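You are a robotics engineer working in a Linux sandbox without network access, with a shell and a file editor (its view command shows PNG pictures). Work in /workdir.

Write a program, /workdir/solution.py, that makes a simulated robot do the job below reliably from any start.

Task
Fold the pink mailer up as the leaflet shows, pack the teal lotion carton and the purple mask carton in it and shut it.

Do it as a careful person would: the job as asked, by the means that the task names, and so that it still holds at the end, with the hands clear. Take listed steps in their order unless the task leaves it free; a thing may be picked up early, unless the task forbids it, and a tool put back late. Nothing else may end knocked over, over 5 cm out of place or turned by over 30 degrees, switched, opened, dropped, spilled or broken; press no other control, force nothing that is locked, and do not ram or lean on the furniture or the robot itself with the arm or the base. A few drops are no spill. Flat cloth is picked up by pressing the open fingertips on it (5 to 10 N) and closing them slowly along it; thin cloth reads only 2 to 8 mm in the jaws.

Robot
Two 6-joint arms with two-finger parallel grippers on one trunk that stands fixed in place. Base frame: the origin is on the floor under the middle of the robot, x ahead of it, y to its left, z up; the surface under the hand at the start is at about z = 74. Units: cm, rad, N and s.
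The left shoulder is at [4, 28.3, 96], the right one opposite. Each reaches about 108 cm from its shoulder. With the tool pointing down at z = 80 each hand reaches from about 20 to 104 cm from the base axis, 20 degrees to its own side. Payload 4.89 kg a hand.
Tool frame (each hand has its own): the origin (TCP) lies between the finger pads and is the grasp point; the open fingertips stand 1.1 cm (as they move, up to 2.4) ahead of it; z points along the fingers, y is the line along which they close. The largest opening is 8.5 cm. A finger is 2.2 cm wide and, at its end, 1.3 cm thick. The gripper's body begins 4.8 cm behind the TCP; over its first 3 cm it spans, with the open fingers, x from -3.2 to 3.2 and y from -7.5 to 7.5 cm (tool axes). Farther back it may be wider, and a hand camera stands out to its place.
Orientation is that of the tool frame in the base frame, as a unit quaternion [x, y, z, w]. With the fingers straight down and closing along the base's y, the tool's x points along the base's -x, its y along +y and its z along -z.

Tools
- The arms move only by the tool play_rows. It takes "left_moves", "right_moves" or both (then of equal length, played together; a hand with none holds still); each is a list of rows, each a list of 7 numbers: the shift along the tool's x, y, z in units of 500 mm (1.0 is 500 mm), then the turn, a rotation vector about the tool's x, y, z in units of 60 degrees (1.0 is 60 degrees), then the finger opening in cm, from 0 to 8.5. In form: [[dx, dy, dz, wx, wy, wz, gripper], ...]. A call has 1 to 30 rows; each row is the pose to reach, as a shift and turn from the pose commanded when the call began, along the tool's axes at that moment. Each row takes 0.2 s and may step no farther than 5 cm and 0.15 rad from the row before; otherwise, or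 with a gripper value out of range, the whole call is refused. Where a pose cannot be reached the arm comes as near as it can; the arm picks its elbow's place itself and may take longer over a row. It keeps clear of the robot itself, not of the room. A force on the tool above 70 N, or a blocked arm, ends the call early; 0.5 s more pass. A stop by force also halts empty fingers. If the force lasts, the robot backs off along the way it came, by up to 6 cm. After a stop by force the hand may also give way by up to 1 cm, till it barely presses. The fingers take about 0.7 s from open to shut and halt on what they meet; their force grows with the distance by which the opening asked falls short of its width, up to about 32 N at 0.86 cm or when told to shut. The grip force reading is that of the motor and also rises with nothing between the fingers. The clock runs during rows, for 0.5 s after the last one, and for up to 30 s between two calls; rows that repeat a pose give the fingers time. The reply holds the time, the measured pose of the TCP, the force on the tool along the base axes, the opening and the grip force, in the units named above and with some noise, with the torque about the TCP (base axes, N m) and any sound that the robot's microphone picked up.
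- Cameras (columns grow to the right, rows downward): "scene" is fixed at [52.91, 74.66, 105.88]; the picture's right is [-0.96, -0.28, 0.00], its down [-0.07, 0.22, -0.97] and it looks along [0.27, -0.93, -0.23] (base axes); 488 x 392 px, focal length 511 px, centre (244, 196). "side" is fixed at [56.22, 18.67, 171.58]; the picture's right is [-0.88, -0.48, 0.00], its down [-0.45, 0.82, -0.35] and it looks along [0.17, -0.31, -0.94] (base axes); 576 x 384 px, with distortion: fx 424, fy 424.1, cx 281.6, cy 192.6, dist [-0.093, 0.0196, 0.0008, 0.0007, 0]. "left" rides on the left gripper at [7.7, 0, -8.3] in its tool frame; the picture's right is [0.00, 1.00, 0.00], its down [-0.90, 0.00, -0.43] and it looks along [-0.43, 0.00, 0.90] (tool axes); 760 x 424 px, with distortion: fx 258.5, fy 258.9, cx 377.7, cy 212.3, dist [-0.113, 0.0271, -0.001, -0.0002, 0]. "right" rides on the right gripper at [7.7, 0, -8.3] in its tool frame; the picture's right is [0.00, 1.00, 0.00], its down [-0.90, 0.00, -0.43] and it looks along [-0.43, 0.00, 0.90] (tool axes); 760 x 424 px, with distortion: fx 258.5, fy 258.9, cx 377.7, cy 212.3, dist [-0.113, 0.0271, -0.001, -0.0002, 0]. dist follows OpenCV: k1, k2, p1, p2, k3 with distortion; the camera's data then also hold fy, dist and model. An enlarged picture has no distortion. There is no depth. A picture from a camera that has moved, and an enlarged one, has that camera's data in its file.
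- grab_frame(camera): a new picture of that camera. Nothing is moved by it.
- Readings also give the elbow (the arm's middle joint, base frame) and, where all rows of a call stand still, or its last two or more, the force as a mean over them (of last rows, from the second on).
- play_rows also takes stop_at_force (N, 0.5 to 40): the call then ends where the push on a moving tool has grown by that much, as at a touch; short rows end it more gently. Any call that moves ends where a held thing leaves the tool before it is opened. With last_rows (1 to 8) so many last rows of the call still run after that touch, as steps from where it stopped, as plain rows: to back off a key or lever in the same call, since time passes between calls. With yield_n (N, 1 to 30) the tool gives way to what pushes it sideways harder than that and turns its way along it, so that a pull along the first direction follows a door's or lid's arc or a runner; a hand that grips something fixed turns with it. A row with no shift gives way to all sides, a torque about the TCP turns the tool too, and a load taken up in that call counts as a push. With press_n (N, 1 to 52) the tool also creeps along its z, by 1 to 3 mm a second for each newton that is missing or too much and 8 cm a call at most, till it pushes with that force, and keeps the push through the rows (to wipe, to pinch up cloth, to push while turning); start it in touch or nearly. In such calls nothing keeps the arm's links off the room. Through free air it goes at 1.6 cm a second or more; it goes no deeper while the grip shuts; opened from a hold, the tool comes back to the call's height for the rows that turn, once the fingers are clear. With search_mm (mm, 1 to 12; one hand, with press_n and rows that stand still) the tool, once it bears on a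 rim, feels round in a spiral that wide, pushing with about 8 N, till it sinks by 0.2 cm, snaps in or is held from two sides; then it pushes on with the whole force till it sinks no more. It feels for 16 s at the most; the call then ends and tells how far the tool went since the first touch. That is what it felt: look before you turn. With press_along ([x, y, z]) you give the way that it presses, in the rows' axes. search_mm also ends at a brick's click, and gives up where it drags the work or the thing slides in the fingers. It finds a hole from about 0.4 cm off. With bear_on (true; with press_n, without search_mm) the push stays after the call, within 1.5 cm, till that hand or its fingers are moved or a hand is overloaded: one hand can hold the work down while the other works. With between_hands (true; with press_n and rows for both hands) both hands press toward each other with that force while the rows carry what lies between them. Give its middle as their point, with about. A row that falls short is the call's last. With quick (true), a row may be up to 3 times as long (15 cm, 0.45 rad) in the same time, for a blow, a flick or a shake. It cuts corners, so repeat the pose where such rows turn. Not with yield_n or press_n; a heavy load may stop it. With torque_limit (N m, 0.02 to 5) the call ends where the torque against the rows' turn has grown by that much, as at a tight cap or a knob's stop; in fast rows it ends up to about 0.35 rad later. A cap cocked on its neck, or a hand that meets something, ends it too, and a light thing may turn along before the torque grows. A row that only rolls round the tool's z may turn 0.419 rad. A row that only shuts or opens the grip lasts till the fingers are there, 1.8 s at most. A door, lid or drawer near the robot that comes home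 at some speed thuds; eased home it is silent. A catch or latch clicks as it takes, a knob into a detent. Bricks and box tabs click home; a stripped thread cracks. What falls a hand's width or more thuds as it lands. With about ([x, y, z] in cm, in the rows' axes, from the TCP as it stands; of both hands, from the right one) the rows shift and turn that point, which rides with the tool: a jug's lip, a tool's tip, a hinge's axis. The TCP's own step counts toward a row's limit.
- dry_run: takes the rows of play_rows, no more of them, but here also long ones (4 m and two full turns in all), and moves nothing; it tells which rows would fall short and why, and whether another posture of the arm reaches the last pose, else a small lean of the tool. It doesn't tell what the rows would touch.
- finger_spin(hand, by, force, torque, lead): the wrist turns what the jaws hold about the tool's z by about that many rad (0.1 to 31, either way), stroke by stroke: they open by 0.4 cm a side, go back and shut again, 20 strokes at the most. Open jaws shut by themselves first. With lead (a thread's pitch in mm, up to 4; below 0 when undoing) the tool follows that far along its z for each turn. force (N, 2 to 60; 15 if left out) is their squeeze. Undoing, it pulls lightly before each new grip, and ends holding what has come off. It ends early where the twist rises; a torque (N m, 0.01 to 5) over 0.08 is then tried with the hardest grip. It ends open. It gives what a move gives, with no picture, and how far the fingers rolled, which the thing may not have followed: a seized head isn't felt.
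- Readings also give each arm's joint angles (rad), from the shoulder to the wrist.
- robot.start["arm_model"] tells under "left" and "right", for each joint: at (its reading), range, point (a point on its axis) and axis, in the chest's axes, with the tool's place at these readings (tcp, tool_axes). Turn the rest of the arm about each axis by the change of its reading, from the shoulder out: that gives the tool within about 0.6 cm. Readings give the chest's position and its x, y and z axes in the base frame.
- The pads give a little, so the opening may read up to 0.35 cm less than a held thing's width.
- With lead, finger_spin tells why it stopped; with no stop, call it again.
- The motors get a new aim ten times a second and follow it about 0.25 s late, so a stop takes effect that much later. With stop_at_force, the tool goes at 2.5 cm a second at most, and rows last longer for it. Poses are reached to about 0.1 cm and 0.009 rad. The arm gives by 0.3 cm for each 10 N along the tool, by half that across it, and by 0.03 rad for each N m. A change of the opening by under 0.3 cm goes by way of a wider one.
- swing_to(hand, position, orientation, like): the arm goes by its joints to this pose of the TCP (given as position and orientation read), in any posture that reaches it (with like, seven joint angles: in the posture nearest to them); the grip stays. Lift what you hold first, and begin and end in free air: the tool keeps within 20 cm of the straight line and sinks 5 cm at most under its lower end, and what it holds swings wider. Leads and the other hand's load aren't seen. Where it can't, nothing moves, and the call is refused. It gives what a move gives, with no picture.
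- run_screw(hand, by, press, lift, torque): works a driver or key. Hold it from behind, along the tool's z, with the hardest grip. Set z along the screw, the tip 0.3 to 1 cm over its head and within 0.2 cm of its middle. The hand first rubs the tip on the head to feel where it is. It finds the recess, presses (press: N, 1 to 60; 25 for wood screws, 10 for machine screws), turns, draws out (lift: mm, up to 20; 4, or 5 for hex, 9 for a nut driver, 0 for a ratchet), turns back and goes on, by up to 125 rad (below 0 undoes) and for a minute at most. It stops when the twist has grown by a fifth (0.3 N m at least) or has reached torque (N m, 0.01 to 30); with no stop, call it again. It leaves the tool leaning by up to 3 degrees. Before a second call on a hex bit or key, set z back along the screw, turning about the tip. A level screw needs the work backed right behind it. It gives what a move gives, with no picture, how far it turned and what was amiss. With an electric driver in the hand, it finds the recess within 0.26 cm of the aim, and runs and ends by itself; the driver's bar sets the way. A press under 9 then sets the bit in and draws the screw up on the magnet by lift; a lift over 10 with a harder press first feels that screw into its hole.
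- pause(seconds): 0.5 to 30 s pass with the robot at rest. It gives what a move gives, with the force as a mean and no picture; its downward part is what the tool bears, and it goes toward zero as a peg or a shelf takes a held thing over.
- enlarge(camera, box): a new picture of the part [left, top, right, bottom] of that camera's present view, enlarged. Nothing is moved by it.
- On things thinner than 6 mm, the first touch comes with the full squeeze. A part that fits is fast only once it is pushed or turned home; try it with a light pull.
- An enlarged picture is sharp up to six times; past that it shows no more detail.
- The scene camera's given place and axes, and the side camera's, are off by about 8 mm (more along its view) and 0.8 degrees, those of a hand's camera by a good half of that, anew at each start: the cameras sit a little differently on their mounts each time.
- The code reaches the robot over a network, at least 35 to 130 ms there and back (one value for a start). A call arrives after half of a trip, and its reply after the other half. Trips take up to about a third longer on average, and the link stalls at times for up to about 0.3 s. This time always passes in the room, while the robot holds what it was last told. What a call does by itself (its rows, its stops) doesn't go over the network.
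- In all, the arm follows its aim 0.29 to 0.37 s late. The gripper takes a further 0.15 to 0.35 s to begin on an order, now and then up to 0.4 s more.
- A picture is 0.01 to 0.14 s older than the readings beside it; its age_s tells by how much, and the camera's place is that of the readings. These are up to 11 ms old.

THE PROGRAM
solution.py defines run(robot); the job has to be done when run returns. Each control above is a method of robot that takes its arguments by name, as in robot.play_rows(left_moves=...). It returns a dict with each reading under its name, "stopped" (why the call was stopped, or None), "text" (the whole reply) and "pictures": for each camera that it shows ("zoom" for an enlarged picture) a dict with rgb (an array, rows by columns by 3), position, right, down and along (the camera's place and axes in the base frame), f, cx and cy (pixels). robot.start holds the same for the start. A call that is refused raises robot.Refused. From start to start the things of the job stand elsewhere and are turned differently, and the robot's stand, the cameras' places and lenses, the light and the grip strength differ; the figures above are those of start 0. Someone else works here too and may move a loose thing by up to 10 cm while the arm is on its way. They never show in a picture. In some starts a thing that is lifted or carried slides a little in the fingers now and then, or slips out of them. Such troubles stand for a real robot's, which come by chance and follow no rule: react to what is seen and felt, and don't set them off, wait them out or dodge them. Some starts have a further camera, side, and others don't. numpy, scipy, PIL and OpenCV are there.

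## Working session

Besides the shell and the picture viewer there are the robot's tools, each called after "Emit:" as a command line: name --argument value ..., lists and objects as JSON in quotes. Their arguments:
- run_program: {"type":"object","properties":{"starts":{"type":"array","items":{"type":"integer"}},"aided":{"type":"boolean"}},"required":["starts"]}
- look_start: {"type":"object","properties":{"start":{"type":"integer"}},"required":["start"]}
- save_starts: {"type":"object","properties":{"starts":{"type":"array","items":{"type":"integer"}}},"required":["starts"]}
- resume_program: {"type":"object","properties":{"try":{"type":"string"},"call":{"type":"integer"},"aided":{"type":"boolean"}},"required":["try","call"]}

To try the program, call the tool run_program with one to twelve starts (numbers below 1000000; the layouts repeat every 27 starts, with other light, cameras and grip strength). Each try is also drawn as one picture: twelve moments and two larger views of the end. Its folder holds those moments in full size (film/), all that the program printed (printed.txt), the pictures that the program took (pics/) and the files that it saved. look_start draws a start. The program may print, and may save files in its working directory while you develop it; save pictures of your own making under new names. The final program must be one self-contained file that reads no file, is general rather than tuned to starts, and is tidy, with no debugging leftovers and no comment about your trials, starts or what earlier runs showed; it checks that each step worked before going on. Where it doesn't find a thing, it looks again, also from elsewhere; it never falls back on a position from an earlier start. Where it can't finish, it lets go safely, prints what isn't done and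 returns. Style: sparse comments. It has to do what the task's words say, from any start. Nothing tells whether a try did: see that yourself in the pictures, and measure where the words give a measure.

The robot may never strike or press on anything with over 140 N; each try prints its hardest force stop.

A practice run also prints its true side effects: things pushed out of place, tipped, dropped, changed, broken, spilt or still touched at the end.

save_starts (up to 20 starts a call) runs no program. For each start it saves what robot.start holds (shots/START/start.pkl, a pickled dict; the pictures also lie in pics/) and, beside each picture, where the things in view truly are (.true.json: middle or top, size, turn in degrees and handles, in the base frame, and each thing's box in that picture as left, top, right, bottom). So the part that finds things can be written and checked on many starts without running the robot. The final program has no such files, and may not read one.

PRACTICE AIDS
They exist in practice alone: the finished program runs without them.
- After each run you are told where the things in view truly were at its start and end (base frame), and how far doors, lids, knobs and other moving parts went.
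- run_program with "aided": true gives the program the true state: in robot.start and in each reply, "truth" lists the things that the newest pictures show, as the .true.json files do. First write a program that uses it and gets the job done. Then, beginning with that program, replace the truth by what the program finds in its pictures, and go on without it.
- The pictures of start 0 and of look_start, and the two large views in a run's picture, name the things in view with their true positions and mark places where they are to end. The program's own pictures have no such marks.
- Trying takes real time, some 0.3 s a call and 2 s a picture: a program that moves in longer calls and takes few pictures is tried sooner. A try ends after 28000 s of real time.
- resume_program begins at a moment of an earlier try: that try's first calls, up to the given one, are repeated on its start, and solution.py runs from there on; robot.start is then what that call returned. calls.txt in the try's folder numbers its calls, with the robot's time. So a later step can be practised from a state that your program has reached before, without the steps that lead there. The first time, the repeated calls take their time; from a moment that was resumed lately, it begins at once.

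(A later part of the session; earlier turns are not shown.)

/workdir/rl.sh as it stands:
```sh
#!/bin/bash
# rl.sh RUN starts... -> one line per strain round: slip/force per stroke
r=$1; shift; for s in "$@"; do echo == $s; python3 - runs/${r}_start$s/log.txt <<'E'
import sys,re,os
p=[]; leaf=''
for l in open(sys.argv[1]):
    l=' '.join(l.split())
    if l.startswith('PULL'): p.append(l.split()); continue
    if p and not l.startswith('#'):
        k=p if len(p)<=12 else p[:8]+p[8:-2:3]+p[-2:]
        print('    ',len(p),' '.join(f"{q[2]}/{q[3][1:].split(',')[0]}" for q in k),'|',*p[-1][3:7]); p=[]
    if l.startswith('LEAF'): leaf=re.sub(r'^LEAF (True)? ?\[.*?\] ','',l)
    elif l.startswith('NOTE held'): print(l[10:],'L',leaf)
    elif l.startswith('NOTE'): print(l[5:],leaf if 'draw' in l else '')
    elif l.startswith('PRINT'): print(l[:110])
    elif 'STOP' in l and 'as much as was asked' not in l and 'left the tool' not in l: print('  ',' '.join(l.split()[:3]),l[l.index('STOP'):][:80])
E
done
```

View /workdir/m.png

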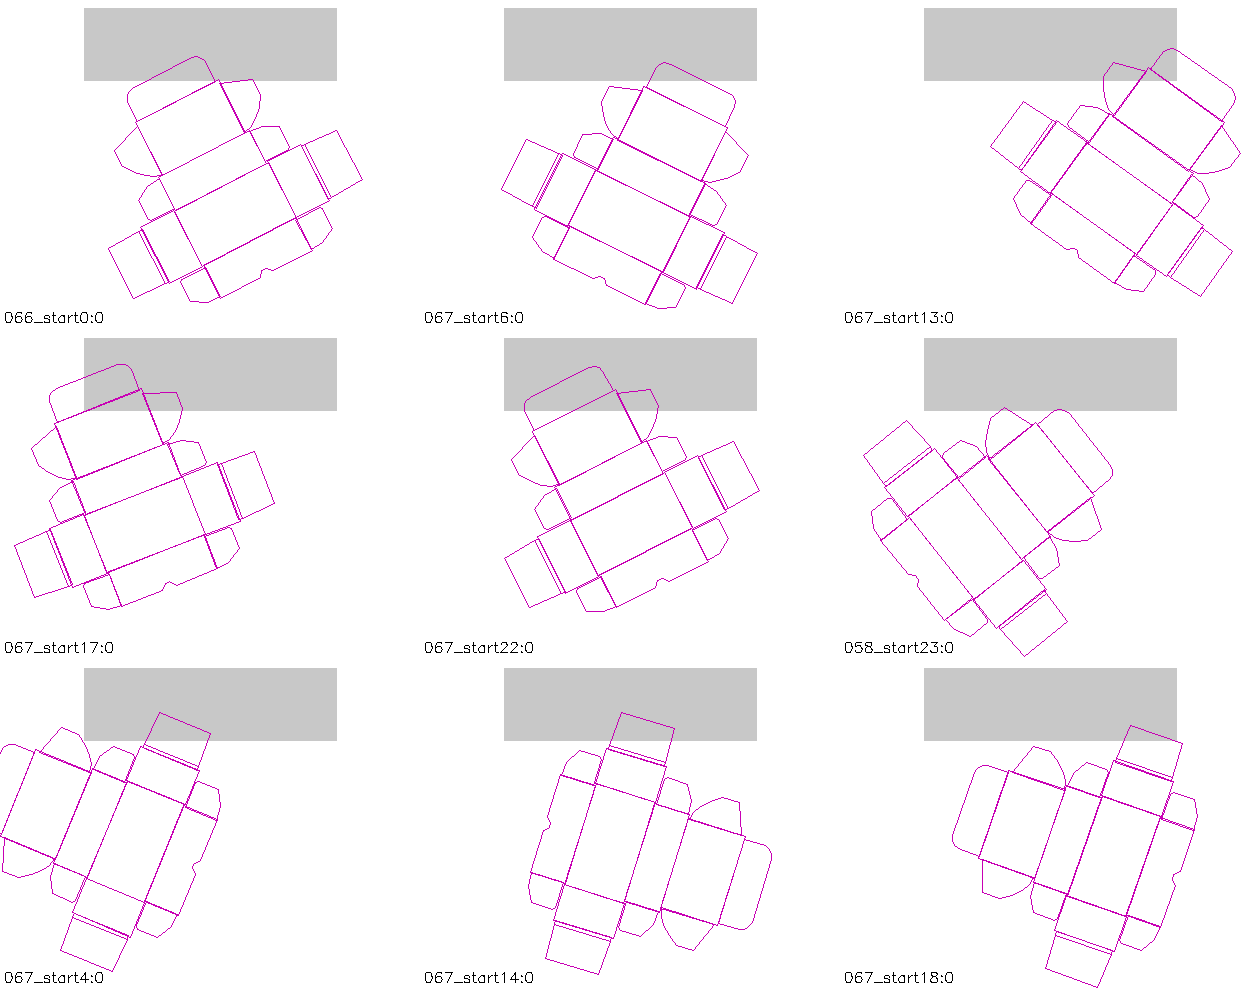

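```bash
cd /workdir && ./rl.sh 066 0 23 | cut -c1-190; ./rl.sh 063 6 | cut -c1-190; ./rl.sh 065 0 | cut -c1-190
```

```text
== 0
draw front 11.1 [0. 0.] [100.24 -0.56] -88.5 [-2.5 3.5]
draw front -1.8 [0.01 0.02] [86.75 0.24] -85.5 [-2.6 3.9]
right t 63 [61. -3.] [-4.7 -0.1] skew -26 [ 4.1 28.1] str 56 L [89.52 1.45] -84.6 [-2.6 4. ]
regrip 
     7 7:0.6/12 7:2.0/8 7:3.0/9 7:3.3/23 7:3.6/32 7:6.4/0 7:7.4/1 | P1,-1,-0,1 g0.28 M-0.0 A0
right t 92 [ 56. -10.] [ 0. -0.2] skew -23 None str 56 L [89.59 1.55] -81.5 None
PRINT The mailer is folded, packed and shut.
== 23
draw front 21.5 [0. 0.] [103.76 6.97] -87.5 [-7.9 0.9]
draw front 7.6 [0.17 0.18] [88.59 7.89] -84.9 [-7.5 1.5]
draw front 0.2 [0.1 0.11] [82.93 9.43] -73.8 [-7.7 2.5]
draw front -0.9 [0.1 0.11] [82.02 9.98] -69.8 [-7.9 3. ]
left t 129 [56. 24.] [5.7 0.3] skew 70 [-10.1 22.8] str 56 L [85.36 9.63] -69.2 [-8. 3.]
regrip 
creep 
     16 -8:0.4/16 -16:0.7/29 -22:1.0/31 -22:1.4/31 -22:1.8/33 -22:2.2/34 -22:2.5/36 -22:2.9/37 -22:3.6/33 -22:4.5/40 -22:5.9/39 -22:6.8/32 | P32,-28,-7,16 g0.51 M1.4 A7
left t 200 [51. 32.] [-0.5 0.2] skew 66 [-12. 23.4] str 56 L [78.68 11.69] -71.3 [-11.3 1.1]
regrip 
     12 -8:0.7/11 -16:1.0/25 -24:1.2/36 -32:1.2/35 -35:1.4/33 -43:1.5/31 -35:2.1/35 -43:2.3/32 -35:2.5/30 -32:2.6/27 -40:2.9/37 -46:3.1/34 | P34,-35,-2,16 g0.86 M1.3 A5
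left t 236 [51. 35.] [-3.9 -0.2] skew 60 [-12.9 23.8] str 34 L [76.48 14.27] -76.3 [-10.2 0.1]
     6 -8:0.6/12 -16:0.7/28 -24:0.7/34 -29:0.7/35 -37:2.8/-0 -45:3.9/0 | P0,-2,-0,2 g0.28 M0.1 A0
left t 257 [48. 37.] [-4. -0.3] skew 52 None str 34 L [77.44 19.47] -83.8 None
== 6
draw front 9.9 [93.50 2.57] -78.0 [5.8 2. ]
draw front -0.3 [82.30 0.39] -80.7 [5.7 2.9]
left t 58 [56. 0.] [-1.8 -0.4] skew 30 [-4.8 28.7] str 56 L [83.16 -0.36] -78.6 [6. 3.1]
     7 -10:1.2/7 -13:2.2/9 -13:2.8/16 -13:3.3/25 -13:3.5/39 -23:6.2/1 -32:7.4/1 | P1,-2,-0,3 g0.29 M0.1 A2
left t 80 [49. 2.] [-1.1 -0.2] skew 22 None str 56 L [86.01 -0.57] -87.2 None
left t 106 [55. 3.] [-2.9 -0.3] skew 24 None str 56 L [87.09 -1.10] -85.2 None
left t 128 [56. 2.] [-2.4 -0. ] skew 26 None str 56 L [88.05 -1.38] -83.7 None
PRINT Stopped: could not free the blank from the leaflet. Not done: fold the back wall up.
== 0
draw front 14.4 [100.23 -0.57] -88.6 [-2.5 3.5]
draw front -1.1 [84.18 0.72] -84.9 [-2.7 3.9]
right t 64 [61. -8.] [ 1.4 -0.1] skew 0 [-2. 26.3] str 56 L [83.73 5.00] -57.6 [-4.6 5.4]
regrip 
     7 0:1.1/8 0:2.0/11 0:2.7/17 0:3.7/20 0:5.2/14 0:7.1/1 0:8.2/0 | P0,0,0,-0 g0.28 M-0.0 A1
right t 97 [54. -9.] [-1.1 -0.2] skew -2 None str 56 L [85.35 5.66] -60.3 None
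```

```bash
cd /workdir && cp dev/job.py dev/job_v67.py && sed -n 140,300p dev/job.py
```

```text
                state, quality = fit(MAILER, views, guess, looseness(guess))
                fits.append((agreement(MAILER, views, state) + 4 * (not fits), quality, state))
            _, quality, state = max(fits, key=lambda f: f[0])
            if quality > good:
                self.mailer, self.seen = state, self.arms.last['time']
                return True
        return False

    def locate(self, *options):
        """Stand by and find the mailer; from elsewhere if that fails."""
        self.stand_by()
        self.views = self.look()
        if not self.see_mailer(self.views, options or ({},)):
            self.views = self.tour(SECOND_SURVEY)
            self.stand_by()
            if not any(self.see_mailer(self.views, options or ({},), radius) for radius in (24, 44)):
                raise Trouble('the mailer is not found in the shape expected')
        return place_of(self.mailer)

    def confirm(self, *hands):
        """The mailer's place once it is held; it must not have been moved since the last look."""
        before = place_of(self.mailer)
        if not self.see_mailer(self.look(*hands)):
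            return before
        if not near(before, place_of(self.mailer), 1.6, 6):
            raise Trouble('the mailer has moved')
        return place_of(self.mailer)

    def glance(self, side, *options):
        """Look with one hand while the other holds on."""
        self.stand_by(side)
        if not self.see_mailer(self.look(HAND[side]), options):
            raise Trouble('the mailer is not seen')

    # Common moves

    def stand_by(self, *sides):
        frames = [self.spot.on(side) for side in sides or HAND]
        self.arms.rest({HAND[f.side]: [tip(f.at(25, -8, 22), f.tool(-20, 25))] for f in frames})

    def retreat(self):
        """Put back what was taken, let go and back both hands out along their fingers, then up."""
        arms = self.arms
        if self.taken and arms.opening(self.taken[0]) > 2.5:
            hand, pose = self.taken
            rise = max(self.top + 11 - arms.aim[hand][0][2], 0)
            arms.move({hand: [shifted(arms.aim[hand], rise * UP), shifted(pose, 10 * UP), shifted(pose, 1.5 * UP)]}, step=2)
            arms.touch(hand, pose)
        self.taken = None
        for hand in sorted(HANDS, key=lambda h: -arms.aim[h][0][2]):
            p, R = arms.pose(hand)
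            arms.aim[hand] = p, R, arms.aim[hand][2]
            if .1 < arms.opening(hand) < 6:
                arms.move({hand: [(p, R, max(arms.opening(hand) + 1, 2.5))]}, settle=2)
            out = backed(arms.aim[hand], 7)
            arms.move({hand: [out, shifted(out, UP * np.clip(self.top + 26 - out[0][2], 0, 16))]}, step=2)

    def persist(self, what, step, done, tries=3):
        for _ in range(tries):
            try:
                step()
            except Trouble as trouble:
                print(f'{what}: {trouble}')
                self.retreat()
            if done():
                return
        raise Defeat(f'could not {what}')

    # Cartons

    def grasps(self, carton, state, leans):
        for lean in leans:
            for yaw in sorted((wrap(state['yaw']), wrap(state['yaw'] + 180)), key=abs):
                for side in sorted(HAND, key=lambda s: s * state['y']):
                    if abs(yaw) < 125:
                        yield HAND[side], yaw, lean

    def grasp_pose(self, carton, state, yaw, lean):
        frame = place_of({**state, 'yaw': yaw - 90})
        return tip(frame.at(0, -max(lean - 15, 0) / 8, .35 + 1.1 * sin(lean)), frame.tool(-90, lean), carton.width)

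    def choose_grasp(self, carton, state, leans):
        for hand, yaw, lean in self.grasps(carton, state, leans):
            pose = self.grasp_pose(carton, state, yaw, lean)
            if self.arms.reaches(hand, shifted(pose, 9 * UP), pose):
                return hand, yaw, lean

    def pick(self, carton, leans):
        """Take the carton across its width; gives the hand and the tool's lean."""
        arms, wide = self.arms, min(carton.width + 3, OPEN)
        state = self.cartons[carton]
        grasp = self.choose_grasp(carton, state, leans)
        if not grasp:
            raise Trouble(f'the {carton.name} is out of reach')
        hand, yaw, lean = grasp
        pose = (*self.grasp_pose(carton, state, yaw, lean)[:2], wide)
        arms.go(hand, shifted(pose, UP * 20 - 5 * vec(1, 0, 0)), shifted(pose, 9 * UP), settle=2)
        self.see_carton(carton, self.look(hand), 14)
        now = self.cartons[carton]
        yaw += (now['yaw'] - yaw + 90) % 180 - 90
        if np.hypot(now['x'] - state['x'], now['y'] - state['y']) > 2 or abs(yaw - grasp[1]) > 15:
            raise Trouble(f'the {carton.name} has moved')
        pose = (*self.grasp_pose(carton, now, yaw, lean)[:2], wide)
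        arms.go(hand, shifted(pose, 3 * UP), step=2.5)
        arms.ease(hand, pose)
        if abs(arms.grip(hand, carton.width - 1) - carton.width) > .55:
            arms.grip(hand, wide)
            raise Trouble(f'the {carton.name} is not in the fingers')
        self.taken = hand, arms.aim[hand]
        arms.shift(hand, 3.5 * UP, step=1.5, carrying=True)
        return hand, lean

    def work_zone(self):
        """Table cells over which the blank and the fingers will pass."""
        x, y = Plan.x - self.edge, Plan.y - self.spot.origin[1]
        zone = (np.abs(y) < 36) & (x < 12) | (np.hypot(x - 9.5, y) < 24.5)
        blank = place_of(self.mailer)
        for _ in range(8):
            way = self.plan_stroke(blank, self.reversed)[0]
            for blank in way:
                zone |= Plan.cover(MAILER, state_of(blank))
            if near(blank, self.reversed, 1, 2):
                break
        return zone

    def park(self, carton, zone):
        arms, state = self.arms, self.cartons[carton]
        room = np.minimum(Plan.distance(zone) - 1.5, Plan.distance(self.clutter) - 5.5)
        if self.leaflet:
            x, y = Plan.local(place_of(self.leaflet))
            room = np.minimum(room, np.maximum(np.abs(x) - LEAFLET.width / 2, -y) - 10)
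        for other in set(self.cartons) - {carton}:
            room = np.minimum(room, Plan.distance(Plan.cover(other, self.cartons[other])) - 4)
        spots = [{**state, 'x': self.edge + x, 'y': y, 'yaw': 0} for x in range(12, 27, 2) for y in range(-58, 59, 2)]
        spots.sort(key=lambda s: np.hypot(s['x'] - state['x'], s['y'] - state['y']) - 30 * min(room[Plan.cover(carton, s)].min(), 0))
        hand, lean = self.pick(carton, (carton.lean, 20, 30))
        spot = next((s for s in spots[:12] if arms.reaches(hand, self.grasp_pose(carton, s, 0, min(lean, carton.lean)))), spots[0])
        pose = (*self.grasp_pose(carton, spot, 0, lean)[:2], arms.aim[hand][2])
        arms.go(hand, shifted(pose, 3.5 * UP), shifted(pose, 1.5 * UP), step=2.5, carrying=True)
        arms.touch(hand, pose)
        self.cartons[carton], self.taken = spot, None
        arms.grip(hand, carton.width + 2)
        arms.shift(hand, 14 * UP)

    def set_aside(self, carton, zone):
        try:
            self.park(carton, zone)
        except Trouble as trouble:
            print(f'move the {carton.name} aside: {trouble}')
            self.retreat()
        self.locate()
        self.see_leaflet(self.views)
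        self.find_carton(carton, self.views)

    def clear_way(self):
        """Move aside each carton that is in the way or too far off for packing."""
        for carton in self.cartons:
            def clear():
                state = self.cartons[carton]
                return (Plan.distance(self.work_zone())[Plan.cover(carton, state)].min() > .5
                        and self.choose_grasp(carton, state, [carton.lean]))
```

```bash
cd /workdir && sed -n 760,1129p dev/job.py
```

```text
        self.free_blank()
        if not in_place():
            self.persist('slide the blank to the edge', stroke, in_place, 8)

    def carry(self):
        """Carry the mailer by its upright tuck flap to where its front wall overhangs the table."""
        arms, box, goal = self.arms, place_of(self.mailer), self.spot
        side = -1 if box.origin[1] > 0 else 1
        hand, turn = HAND[side], wrap(goal.yaw - box.yaw)
        if abs(turn) > 150 and turn * side > 0:
            turn -= 360 * side
        rolls = [wrap(box.yaw + k) for k in (0, 180)]
        R = rz(min(rolls, key=lambda r: max(abs(r), abs(r + turn)) - .3 * side * r)) @ DOWN
        flap = MAILER.point(self.mailer, 'flap', 0, 26.5)
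        arms.go(hand, shifted(arms.aim[hand], 6 * UP), tip(flap + 6 * UP, R, OPEN), tip(flap + 1 * UP, R, OPEN))
        arms.ease(hand, tip(flap - 3.2 * UP, R, OPEN))
        self.pinch(hand)
        held = box.local(arms.aim[hand][0]) * [1, 0, 1] + [0, 5.45, 0]
        way = [(Place(goal.origin, box.yaw + turn * t).at(*held) + 1.2 * UP, rz(turn * t) @ R, SHUT) for t in np.linspace(0, 1, 2 + int(abs(turn) / 16))]
        arms.go(hand, shifted(arms.aim[hand], 1.2 * UP), *way, shifted(way[-1], -1.2 * UP), step=1.6, turn=.1, settle=1, carrying=True)
        self.mailer.update(state_of(goal))
        arms.grip(hand, OPEN)
        arms.shift(hand, 7 * UP)

    def put_in_place(self, depth=3.5, angle=9):
        def in_place():
            off = place_of(self.mailer).origin - self.spot.origin
            return abs(off[0]) < depth and abs(off[1]) < 3.5 and abs(wrap(self.mailer['yaw'] - self.spot.yaw)) < angle

        if not in_place() and max(abs(self.mailer.get(part, 0)) for part in ('lid', 'flap')) < 15:
            self.persist('carry the mailer into place', self.carry, lambda: self.locate() and in_place(), 4)
        return place_of(self.mailer)

    # Holding

    def pinch(self, hand):
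        if not .1 < self.arms.grip(hand, SHUT) < .7:
            raise Trouble('the card is not between the fingers')

    def hold_front(self, side, slack=3., height=2.8, opening=4.5):
        """The hand opposite the working side pinches the front wall and presses the box down."""
        box = self.put_in_place()
        arms, frame, hand = self.arms, box.on(side), HAND[-side]
        pose = (*tip(frame.at(-2.7, -5.15, height), frame.tool(180, 30, -90), 4.5)[:2], opening)
        pose = swung(pose, box.at(0, -5.15, .12), box.dir(1, 0, 0), slack)
        lean = frame.dir(0, -6.1 * cos(min(self.mailer['front'] + slack, 90)), 0)
        arms.go(hand, shifted(backed(pose, 10), frame.dir(0, -1, 0)), shifted(backed(pose, 5), lean), step=2.5)
        arms.ease(hand, shifted(backed(pose, 2), lean), pose)
        self.pinch(hand)
        arms.bear(hand, 14)
        return self.confirm(HAND[side]).on(side)

    def hold_top(self, side):
        """Two fingertips press on a side wall's outer edge, clear of the lid."""
        arms, frame, hand = self.arms, self.put_in_place().on(side), HAND[side]
        pose = tip(frame.at(9.45, -1.2, 6.2), frame.tool(0, 18, 90), 5)
        arms.go(hand, shifted(pose, frame.dir(4, 0, 8)), shifted(pose, .8 * UP), step=2.5, settle=1)
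        arms.bear(hand, 20)
        return self.confirm(HAND[-side]).on(-side)

    def lift_off(self, hand):
        pose = self.arms.aim[hand]
        self.arms.go(hand, shifted(pose, .8 * UP), shifted(pose, 2 * UP), shifted(backed(pose, 6), 8 * UP))

    def let_go(self, hand, opening=4.5, back=9):
        self.arms.grip(hand, opening)
        self.arms.go(hand, backed(self.arms.aim[hand], back), step=2.5)

    # Folding

    def fold_wall(self, wall):
        """Lift the near wall where it overhangs the table and crease it well past upright."""
        arms, side = self.arms, -1 if self.mailer['y'] > 0 else 1
        pusher, holder = HAND[side], HAND[-side]
        length, x, low, overlap, turn = (21.45, -4.5, 56, 2.4, 180) if wall == 'back' else (6.05, -6.3, 35, 1.8, 0)
        frame = Place(place_of(self.mailer).origin, self.mailer['yaw'] - turn, side)
        hold = against(frame.at(-13.4, 2.3, CARD), UP, frame.tool(180, 56, 90))
        arms.go(holder, shifted(hold, 10 * UP), shifted(hold, 1 * UP), settle=1)
        arms.bear(holder, 22)
        frame = Place(self.confirm(pusher).origin, self.mailer['yaw'] - turn, side)

        def push(angle, radius):
            normal = frame.dir(0, -sin(angle), -cos(angle))
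            point = frame.at(x, -5.15 - radius * cos(angle), .12 + radius * sin(angle)) + normal * .12
            return against(point, normal, frame.tool(-90, np.interp(angle, [35, 80, 95, 150], [35, low, low, 35])))

        far = length - overlap + .9
        under = shifted(push(0, far), -(1.45 * overlap + 1.2) * UP)
        before = shifted(under, frame.dir(0, -3.5, 0))
        arms.go(pusher, shifted(before, 14 * UP), before, settle=1)
        arms.ease(pusher, under, short=1.2)
        arms.go(pusher, *[push(a, far) for a in (0, 15, 30, 45, 60, 75, 85)], *[push(a, 4.4) for a in range(90, 140, 8)], step=1.4)
        arms.go(pusher, push(165, 4.4), step=.4)
        arms.wait(10)
        arms.go(pusher, *[push(a, 4.4) for a in np.linspace(165, 70, 6)], backed(push(70, 4.4), 6), step=1.2)
        self.lift_off(holder)

    def raise_wall(self, wall):
        def fold():
            if wall == 'front':
                self.put_in_place(.7, 4)
            elif not self.mailer.get(wall):
                self.bring_to_edge()
            self.fold_wall(wall)

        def upright():
            ears = {f'{h} {wall} ear': -12 for h in HANDS}
            self.locate(*[{wall: a, **ears} for a in (88, 70, 45)], {wall: 0, **dict.fromkeys(ears, 0)})
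            return self.mailer[wall] > 80

        self.persist(f'fold the {wall} wall up', fold, upright)

    def fold_ears(self, frame):
        arms, hand = self.arms, HAND[frame.side]

        def push(end, angle):
            toward, lean, roll, radius, z = (-20, 12, 0, 3.2, 2.4) if end < 0 else (
                np.interp(angle, [45, 75, 110, 145], v) for v in
                ([0, -25, -55, -75], [48, 37, 26, 24], [90, 62, 25, 0], [3.9, 3.7, 3.2, 3.2], [1.9, 2.2, 2.4, 2.4]))
            normal = frame.dir(sin(angle), end * cos(angle), 0)
            point = frame.at(8.49 + radius * cos(angle), end * (5.3 - radius * sin(angle)), z) + normal * .12
            return against(point, normal, frame.tool(toward, lean, roll))

        start = shifted(push(1, -30), frame.dir(0, 2, 0))
        outside = shifted(start, frame.dir(6, 0, 1))
        arms.go(hand, shifted(outside, frame.dir(4, -6, 6)), outside, start, step=2.5)
        arms.go(hand, *[push(1, a) for a in np.linspace(-30, 158, 13)], step=.8)
        arms.wait(5)
        arms.go(hand, *[push(1, a) for a in (140, 120, 100, 80)], step=.45)
        arms.shift(hand, frame.dir(2.3, 0, 0))
        start = shifted(push(-1, -30), frame.dir(0, -2, 0))
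        arms.go(hand, shifted(arms.aim[hand], frame.dir(0, -2, 7)), shifted(start, 7 * UP), start, step=2.5)
        arms.go(hand, *[push(-1, a) for a in np.linspace(-30, 158, 13)], step=.8)
        arms.wait(5)
        arms.go(hand, *[push(-1, a) for a in (140, 120, 100, 80)], step=.45)
        arms.go(hand, shifted(arms.aim[hand], frame.dir(1.5, 0, 0)), shifted(arms.aim[hand], frame.dir(3.5, 0, 7)), step=2)

    def turn_ears_in(self, side):
        def fold():
            self.fold_ears(self.hold_front(side))
            self.let_go(HAND[-side])

        def folded():
            self.locate(*[on_side(side, {'front ear': a, 'back ear': b}) for a in (85, 20) for b in (85, 20)])
            return min(self.mailer[f'{HAND[side]} {wall} ear'] for wall in ('front', 'back')) > 60

        self.persist(f'fold the {HAND[side]} ears in', fold, folded)

    def right_back_wall(self, frame):
        """Push the lid from behind until the back wall stands upright."""
        arms, hand = self.arms, HAND[frame.side]

        def push(angle):
            normal = frame.dir(0, sin(angle), -cos(angle))
            return against(frame.at(10.8, 5.15 + 11 * cos(angle), 11 * sin(angle)) + normal * .12, normal, frame.tool(0, 50, 90))

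        outside = frame.dir(5, 0, 2)
        arms.go(hand, shifted(push(58), outside), push(58), *[push(a) for a in (70, 80, 90, 96)], step=2.5, settle=1)
        arms.go(hand, push(80), shifted(push(80), outside), step=2.5)

    def nudge_ears(self, frame):
        """An ear that has sprung out would jam the rising wall."""
        arms, hand = self.arms, HAND[frame.side]
        for y, z in ((-1.8, 7), (1.8, 0)):
            outside, inside = (against(frame.at(x, y, 2), frame.dir(1, 0, 0), frame.tool(-50, 28)) for x in (11, 7.9))
            arms.go(hand, shifted(outside, frame.dir(z / 3, 0, z)), outside, step=2.5)
            arms.go(hand, inside, step=.8, settle=2)
            arms.go(hand, shifted(inside, frame.dir(1.6, 0, 0)), step=.3)
        arms.go(hand, outside, shifted(outside, frame.dir(4, -2, 4)))

    def roll_side(self, frame):
        """Raise the side wall, roll its inner wall over and press the tab into its slot."""
        arms, hand, holder = self.arms, HAND[frame.side], HAND[-frame.side]

        def lead(x, z, lean, grip):
            """Pose with the tip of the finger nearer the box at (x, z)."""
            R = rotv(np.cross(UP, frame.dir(1, 0, 0)) * np.radians(lean)) @ frame.tool(-90, 10)
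            return tip(frame.at(x, -.6, z) + frame.dir(cos(lean), 0, -sin(lean)) * (grip / 2 + .375), R, grip)

        def raising(angle):
            lean, grip = np.interp(angle, [20, 90], [45, 28]), np.interp(angle, [45, 90], [0, 5.5])
            return lead(8.82 + 10.2 * cos(angle) + .5 * sin(angle), 10.2 * sin(angle) - .3 * cos(angle) - .3, lean, grip)

        def tucking(angle):
            lean, first = np.interp(angle, [0, 90, 135, 170], [28, 22, 12, 0]), min(angle, 90)
            gap = .12 + .375 * abs(cos(angle + lean))
            x = 8.82 - .68 * sin(first) - 4.1 * sin(angle) + gap * cos(angle)
            z = 6.22 + .68 * cos(first) + 4.1 * cos(angle) + gap * sin(angle)
            return lead(x, z + np.interp(angle, [150, 180], [-.3, .5]), lean, 5.5 if angle < 70 else min(5.5, (9.05 - x) / cos(lean) - .375))

        level = (*arms.pose(holder), SHUT)
        pivot = frame.at(-8.9 if self.mailer.get(holder + ' outer') else -21.5, 0, 0)
        tilt = np.degrees(5.6 / np.linalg.norm(frame.at(21.6, 0, 0) - pivot))
        half, full = (swung(level, pivot, np.cross(frame.dir(1, 0, 0), UP), a) for a in (tilt / 2, tilt))
        under = lead(19.4, 2.1, 45, SHUT)
        outside = shifted(under, frame.dir(5.5, 0, 0))
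        arms.go(hand, shifted(outside, 8 * UP), outside)
        arms.go(holder, half, full, step=.6, settle=1)
        arms.go(hand, under, step=1.5)
        arms.go(holder, half, level, step=.6)
        arms.bear(holder, 16)
        arms.go(hand, *[raising(a) for a in range(20, 91, 10)], step=1.2)
        for part in ((15, 30, 45), (60, 75, 90), (105, 120, 135)):
            arms.go(hand, *[tucking(a) for a in part], step=.5, settle=2)
        for rise in (0, .7, 1.4):
            for part in ((145, 155), (165, 172), (180,)):
                arms.go(hand, *[shifted(tucking(a), rise * UP) for a in part], step=.5, settle=2)
            if arms.grip(hand, .4) < 1.4:
                break
            arms.go(hand, *[shifted(tucking(a), (rise + .7) * UP) for a in (165, 150, 135)], step=.5, settle=2)
        else:
            raise Trouble('the inner wall has not rolled in')
        arms.shift(hand, -1.5 * UP, step=.3, settle=2)
        arms.grip(hand, 3)
        arms.shift(hand, 6.5 * UP, step=2)

    def press_home(self, frame):
        arms, hand = self.arms, HAND[frame.side]
        pose = tip(frame.at(8.45, -.6, 6.4), frame.tool(-90, 10))
        arms.go(hand, shifted(pose, 2 * UP), settle=3)
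        arms.go(hand, shifted(pose, -.85 * UP), step=.4, settle=3)
        arms.go(hand, shifted(pose, 1 * UP), shifted(pose, 7 * UP), step=1.5)

    def lock_side(self, side):
        def roll():
            frame = self.hold_front(side)
            if not self.mailer.get(HAND[-side] + ' outer'):
                self.right_back_wall(frame)
            self.nudge_ears(frame)
            self.roll_side(frame)
            self.let_go(HAND[-side])
            self.press_home(frame)

        def locked():
            others = [(0, 0, 0), (40, 0, 0), (50, 40, 40), (75, 50, 50)]
            self.locate(on_side(side, ROLLED), *[on_side(side, dict(zip(ROLLED, angles))) for angles in others])
            return self.mailer[HAND[side] + ' inner'] == ROLLED['inner'] and self.mailer[HAND[side] + ' outer'] > 85

        self.persist(f'lock the {HAND[side]} side wall', roll, locked)

    def fold_wing(self, frame):
        arms, hand = self.arms, HAND[frame.side]

        def push(angle, radius=4.3):
            normal = frame.dir(sin(angle), cos(angle), 0)
            point = frame.at(7.7 + radius * cos(angle), np.interp(angle, [100, 170], [4.8, 5.6]) - radius * sin(angle), 11.6) + normal * .12
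            toward, lean, roll = (np.interp(angle, [0, 20, 60, 100, 150], v) for v in
                                  ([0, 0, -25, -60, -85], [50, 46, 34, 26, 28], [90, 90, 60, 25, 0]))
            return against(point, normal, frame.tool(toward, lean, roll))

        start = shifted(push(0), frame.dir(0, 2.6, 0))
        outside = shifted(start, frame.dir(5, 0, 2))
        arms.go(hand, shifted(outside, frame.dir(3, -4, 4)), outside, start, step=2.5)
        for part in np.linspace(0, 180, 18).reshape(6, 3):
            arms.go(hand, *[push(a) for a in part], step=.8)
        arms.wait(4)
        out = shifted(push(85), frame.dir(2, 0, 0))
        arms.go(hand, *[push(a) for a in (160, 140, 120, 100, 85)], out, shifted(out, frame.dir(4, -3, 5)), step=1.2)

    def turn_wing_in(self, side):
        name = HAND[side] + ' wing'

        def fold():
            self.fold_wing(self.hold_front(side, -1.5, 3.9, 2.8))
            self.let_go(HAND[-side], 2.5)

        self.persist(f'fold the {name} in', fold, lambda: self.locate(*[{name: a} for a in (96, 60, 25, 0)]) and self.mailer[name] > 84)

    def lid_angle(self):
        return self.mailer['back'] + self.mailer.get('lid', 0) - 90

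    def fold_flap(self, frame):
        arms, hand = self.arms, HAND[frame.side]

        def hold(lid, lean, grip=SHUT):
            y, z = flap_crease(lid) + 2.2 * vec(-sin(lean), cos(lean))
            return (*tip(frame.at(1.5, y, z), frame.tool(-90, lean, 90), 7)[:2], grip)

        lid = max(self.lid_angle(), 0)
        lean = np.clip(lid + self.mailer.get('flap', 0), 0, 75)
        pinch = hold(lid, lean, 7)
        arms.go(hand, shifted(backed(pinch, 8), frame.dir(8, -4, 0)), backed(pinch, 6), step=2.5)
        arms.ease(hand, pinch)
        self.pinch(hand)
        way = [hold(lid + (-13 - lid) * t, lean + (81 - lean) * t) for t in np.linspace(0, 1, 13)]
        arms.go(hand, *way, step=1.5, turn=.1)
        arms.wait(8)
        arms.go(hand, hold(-8, 45), turn=.1)
        self.let_go(hand, 5)

    def shut_lid(self, frame):
        arms, hand = self.arms, HAND[frame.side]

        def jaws(lid, flap=None, lean=0.):
            """One fingertip on the lid behind the flap's crease, the other on the flap or wide open."""
            crease, below, grip = flap_crease(lid), np.interp(lid, [0, 40], [1.3, 2.4]), OPEN
            back = crease + below * vec(sin(lid), -cos(lid)) + .12 * vec(cos(lid), sin(lid))
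            if flap is not None:
                a = lid + flap
                span = back - crease - vec(.12 * cos(a) - 3.4 * sin(a), .12 * sin(a) + 3.4 * cos(a))
                lean, grip = np.degrees(np.arctan2(span[1], span[0])), np.linalg.norm(span)
            y, z = back - grip / 2 * vec(cos(lean), sin(lean))
            return tip(frame.at(0, y, z - np.interp(lid, [20, 50], [0, .45])), frame.tool(-90, lean, 90), grip)

        first = min(self.lid_angle() - 8, 45)
        above = shifted(jaws(first, lean=12), 7.5 * UP)
        arms.go(hand, shifted(above, frame.dir(8, -7, 2)), shifted(above, frame.dir(0, -4, 1)), above, step=2.5)
        arms.ease(hand, jaws(first))
        arms.go(hand, *[jaws(first + (50 - first) * t, lean=-14 * t ** .5) for t in np.linspace(0, 1, 7)], step=.8)
        for part in ((40, 52, 64, 75), (90, 100, 110)):
            arms.go(hand, *[jaws(50, a) for a in part], step=.5, turn=.07, settle=1)
        arms.go(hand, jaws(55, 110), jaws(60, 110), jaws(65, 108), step=.5, turn=.07, settle=1)
        arms.go(hand, jaws(66, lean=20), *[jaws(a, lean=10) for a in (72, 80, 86, 91)], step=.5, turn=.07)
        arms.wait(10)
        arms.go(hand, shifted(arms.aim[hand], 2 * UP), step=1)
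        arms.shift(hand, 12 * UP)

    def right_front_wall(self, frame):
        """The tuck flap spreads the front wall on its way in; push it back against the flap."""
        arms, hand = self.arms, HAND[frame.side]
        outside, home = (against(frame.at(0, y, 4.2), frame.dir(0, -1, 0), frame.tool(-90, 30)) for y in (-8.5, -5.1))
        arms.go(hand, shifted(outside, 7 * UP), outside, step=2.5)
        arms.touch(hand, home, newtons=12, step=.5)
        arms.wait(2)
        arms.go(hand, outside, shifted(outside, 9 * UP), step=1.5)

    def close(self):
        def shut():
            side = -1 if self.mailer['y'] > 0 else 1
            frame = self.hold_top(-side)
            if self.mailer.get('flap', 0) < 30:
                self.fold_flap(frame)
                self.glance(side, *LIDS[1:])
            if self.mailer['flap'] < 30:
                raise Trouble('the tuck flap is not folded')
            self.shut_lid(frame)
            self.glance(side, *LIDS)
            if self.mailer['lid'] > 75:
                self.right_front_wall(frame)
            self.lift_off(HAND[-side])

        self.persist('shut the lid', shut, lambda: self.locate(*LIDS) and self.mailer['lid'] > 75)

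    def steps(self):
        yield 'find the things', self.survey
        for wall in ('back', 'front'):
            yield f'fold the {wall} wall up', lambda: self.raise_wall(wall)
        for side in (1, -1):
            yield f'fold the {HAND[side]} ears in', lambda: self.turn_ears_in(side)
        for side in (-1, 1):
            yield f'lock the {HAND[side]} side wall', lambda: self.lock_side(side)
        for carton in (TEAL, PURPLE):
            yield f'pack the {carton.name}', lambda: self.pack(carton)
        for side in (1, -1):
            yield f'fold the {HAND[side]} wing in', lambda: self.turn_wing_in(side)
        yield 'shut the lid', self.close


def run(robot):
    job = Job(robot)
    steps = job.steps()
    for what, step in steps:
        try:
            step()
        except (Trouble, Defeat, robot.Refused) as trouble:
            print(f'Stopped: {trouble}. Not done: ' + ', '.join([what] + [later for later, _ in steps]) + '.')
            job.retreat()
            return
    print('The mailer is folded, packed and shut.')
```

```bash
cd /workdir && grep -n " seat:" runs/067_start4/log.txt runs/067_start13/log.txt runs/067_start6/log.txt | cut -c1-150 | head -8; cat mk.sh patch.py
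```

```text
runs/067_start4/log.txt:47:#42 t72 seat:1030 l[56.3 -4.5 76.8] lF[-2. -4.  9.]g0.29 rF[ 0.  1. -0.]g0.00 | [71.4, -6.4, 74.2] -14 t0 F=1 rfe=1 ro=2 lt
runs/067_start4/log.txt:56:#48 t82 seat:1030 l[57.3 -1.4 76.8] lF[-1. -2. 11.]g0.31 rF[1. 1. 0.]g8.49 | [71.4, -7.3, 74.2] -14 t0 F=1 rfe=1 ro=2 rt=2 
runs/067_start4/log.txt:99:#75 t120 seat:1030 l[50.6 -4.5 76.8] lF[-0. -1.  4.]g0.27 rF[-0.  0. -1.]g8.53 | [65.5, -7.5, 74.2] -13 t1 lt=9 li=91   
runs/067_start4/log.txt:104:#79 t124 seat:1030 l[56.2 -4.4 76.8] lF[0. 3. 8.]g0.31 rF[ 1. -0.  0.]g8.53 | [71.1, -7.3, 74.2] -13 t1 lt=8 li=92   
runs/067_start4/log.txt:143:#104 t158 seat:1030 l[56.2 -3.1 76.8] lF[-2.  0.  9.]g0.34 rF[-0. -0.  1.]g8.51 | [70.9, -6.5, 74.2] -14 t0 F=1 lt=3 li=98
runs/067_start4/log.txt:181:#128 t190 seat:1030 l[56.  -2.7 76.8] lF[-2.  3. 11.]g0.33 rF[ 0. -0.  0.]g8.54 | [70.9, -5.4, 74.2] -13 t1 lt=4 li=96   
runs/067_start4/log.txt:209:#147 t214 seat:1030 l[56.2 -0.6 76.9] lF[-0. -0.  2.]g0.32 rF[ 0. -1.  1.]g8.53 | [70.9, -4.3, 74.2] -14 t1 B=-1 lt=8 li=9
runs/067_start4/log.txt:255:#176 t255 seat:1030 l[55.9  0.2 76.7] lF[-4.  0. 14.]g0.34 rF[ 0. -0.  1.]g8.54 | [70.5, -3.5, 74.2] -14 t0 rt=2 lt=6 li=9
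#!/bin/bash
# mk.sh FIRST LAST [job.pkl] -> debug build ; mk.sh final
cd /workdir
if [ "$1" = final ]; then cat dev/core.py dev/see.py dev/job.py | grep -v "^ *_log(" > solution.py; else
cat dev/core.py dev/see.py dev/job.py dev/dbg.py > solution.py
python3 - "$@" >> solution.py <<'P'
import sys,zlib
import os; a=sys.argv; print(f'FIRST,LAST,MAXCALLS,MAXTIME={a[1]},{a[2]},{os.environ.get("N",900)},{os.environ.get("T",9999)}')
print('import zlib; RESUME=zlib.decompress(%r)'%zlib.compress(open(a[3],'rb').read()) if len(a)>3 else 'RESUME=None')
P
fi
python3 -m py_compile solution.py
import sys
# patch.py file <<< blocks "@@@\nold\n===\nnew" ; "old" may be "FROM ... TO" with a line "..." (TO is kept)
p=sys.argv[1]; s=open(p).read()
for blk in sys.stdin.read().split('@@@\n')[1:]:
    a,b=blk.split('\n===\n') if '\n===\n' in blk else (blk[:-5],'')
    b=b[:-1] if b.endswith('\n') else b
    if '\n...\n' in a:
        x,y=a.split('\n...\n'); assert s.count(x)==1,(s.count(x),x); i=s.index(x); j=s.index(y,i+len(x)); s=s[:i]+b+s[j:]
    else:
        assert s.count(a)==1,(s.count(a),a); s=s.replace(a,b)
open(p,'w').write(s)
```

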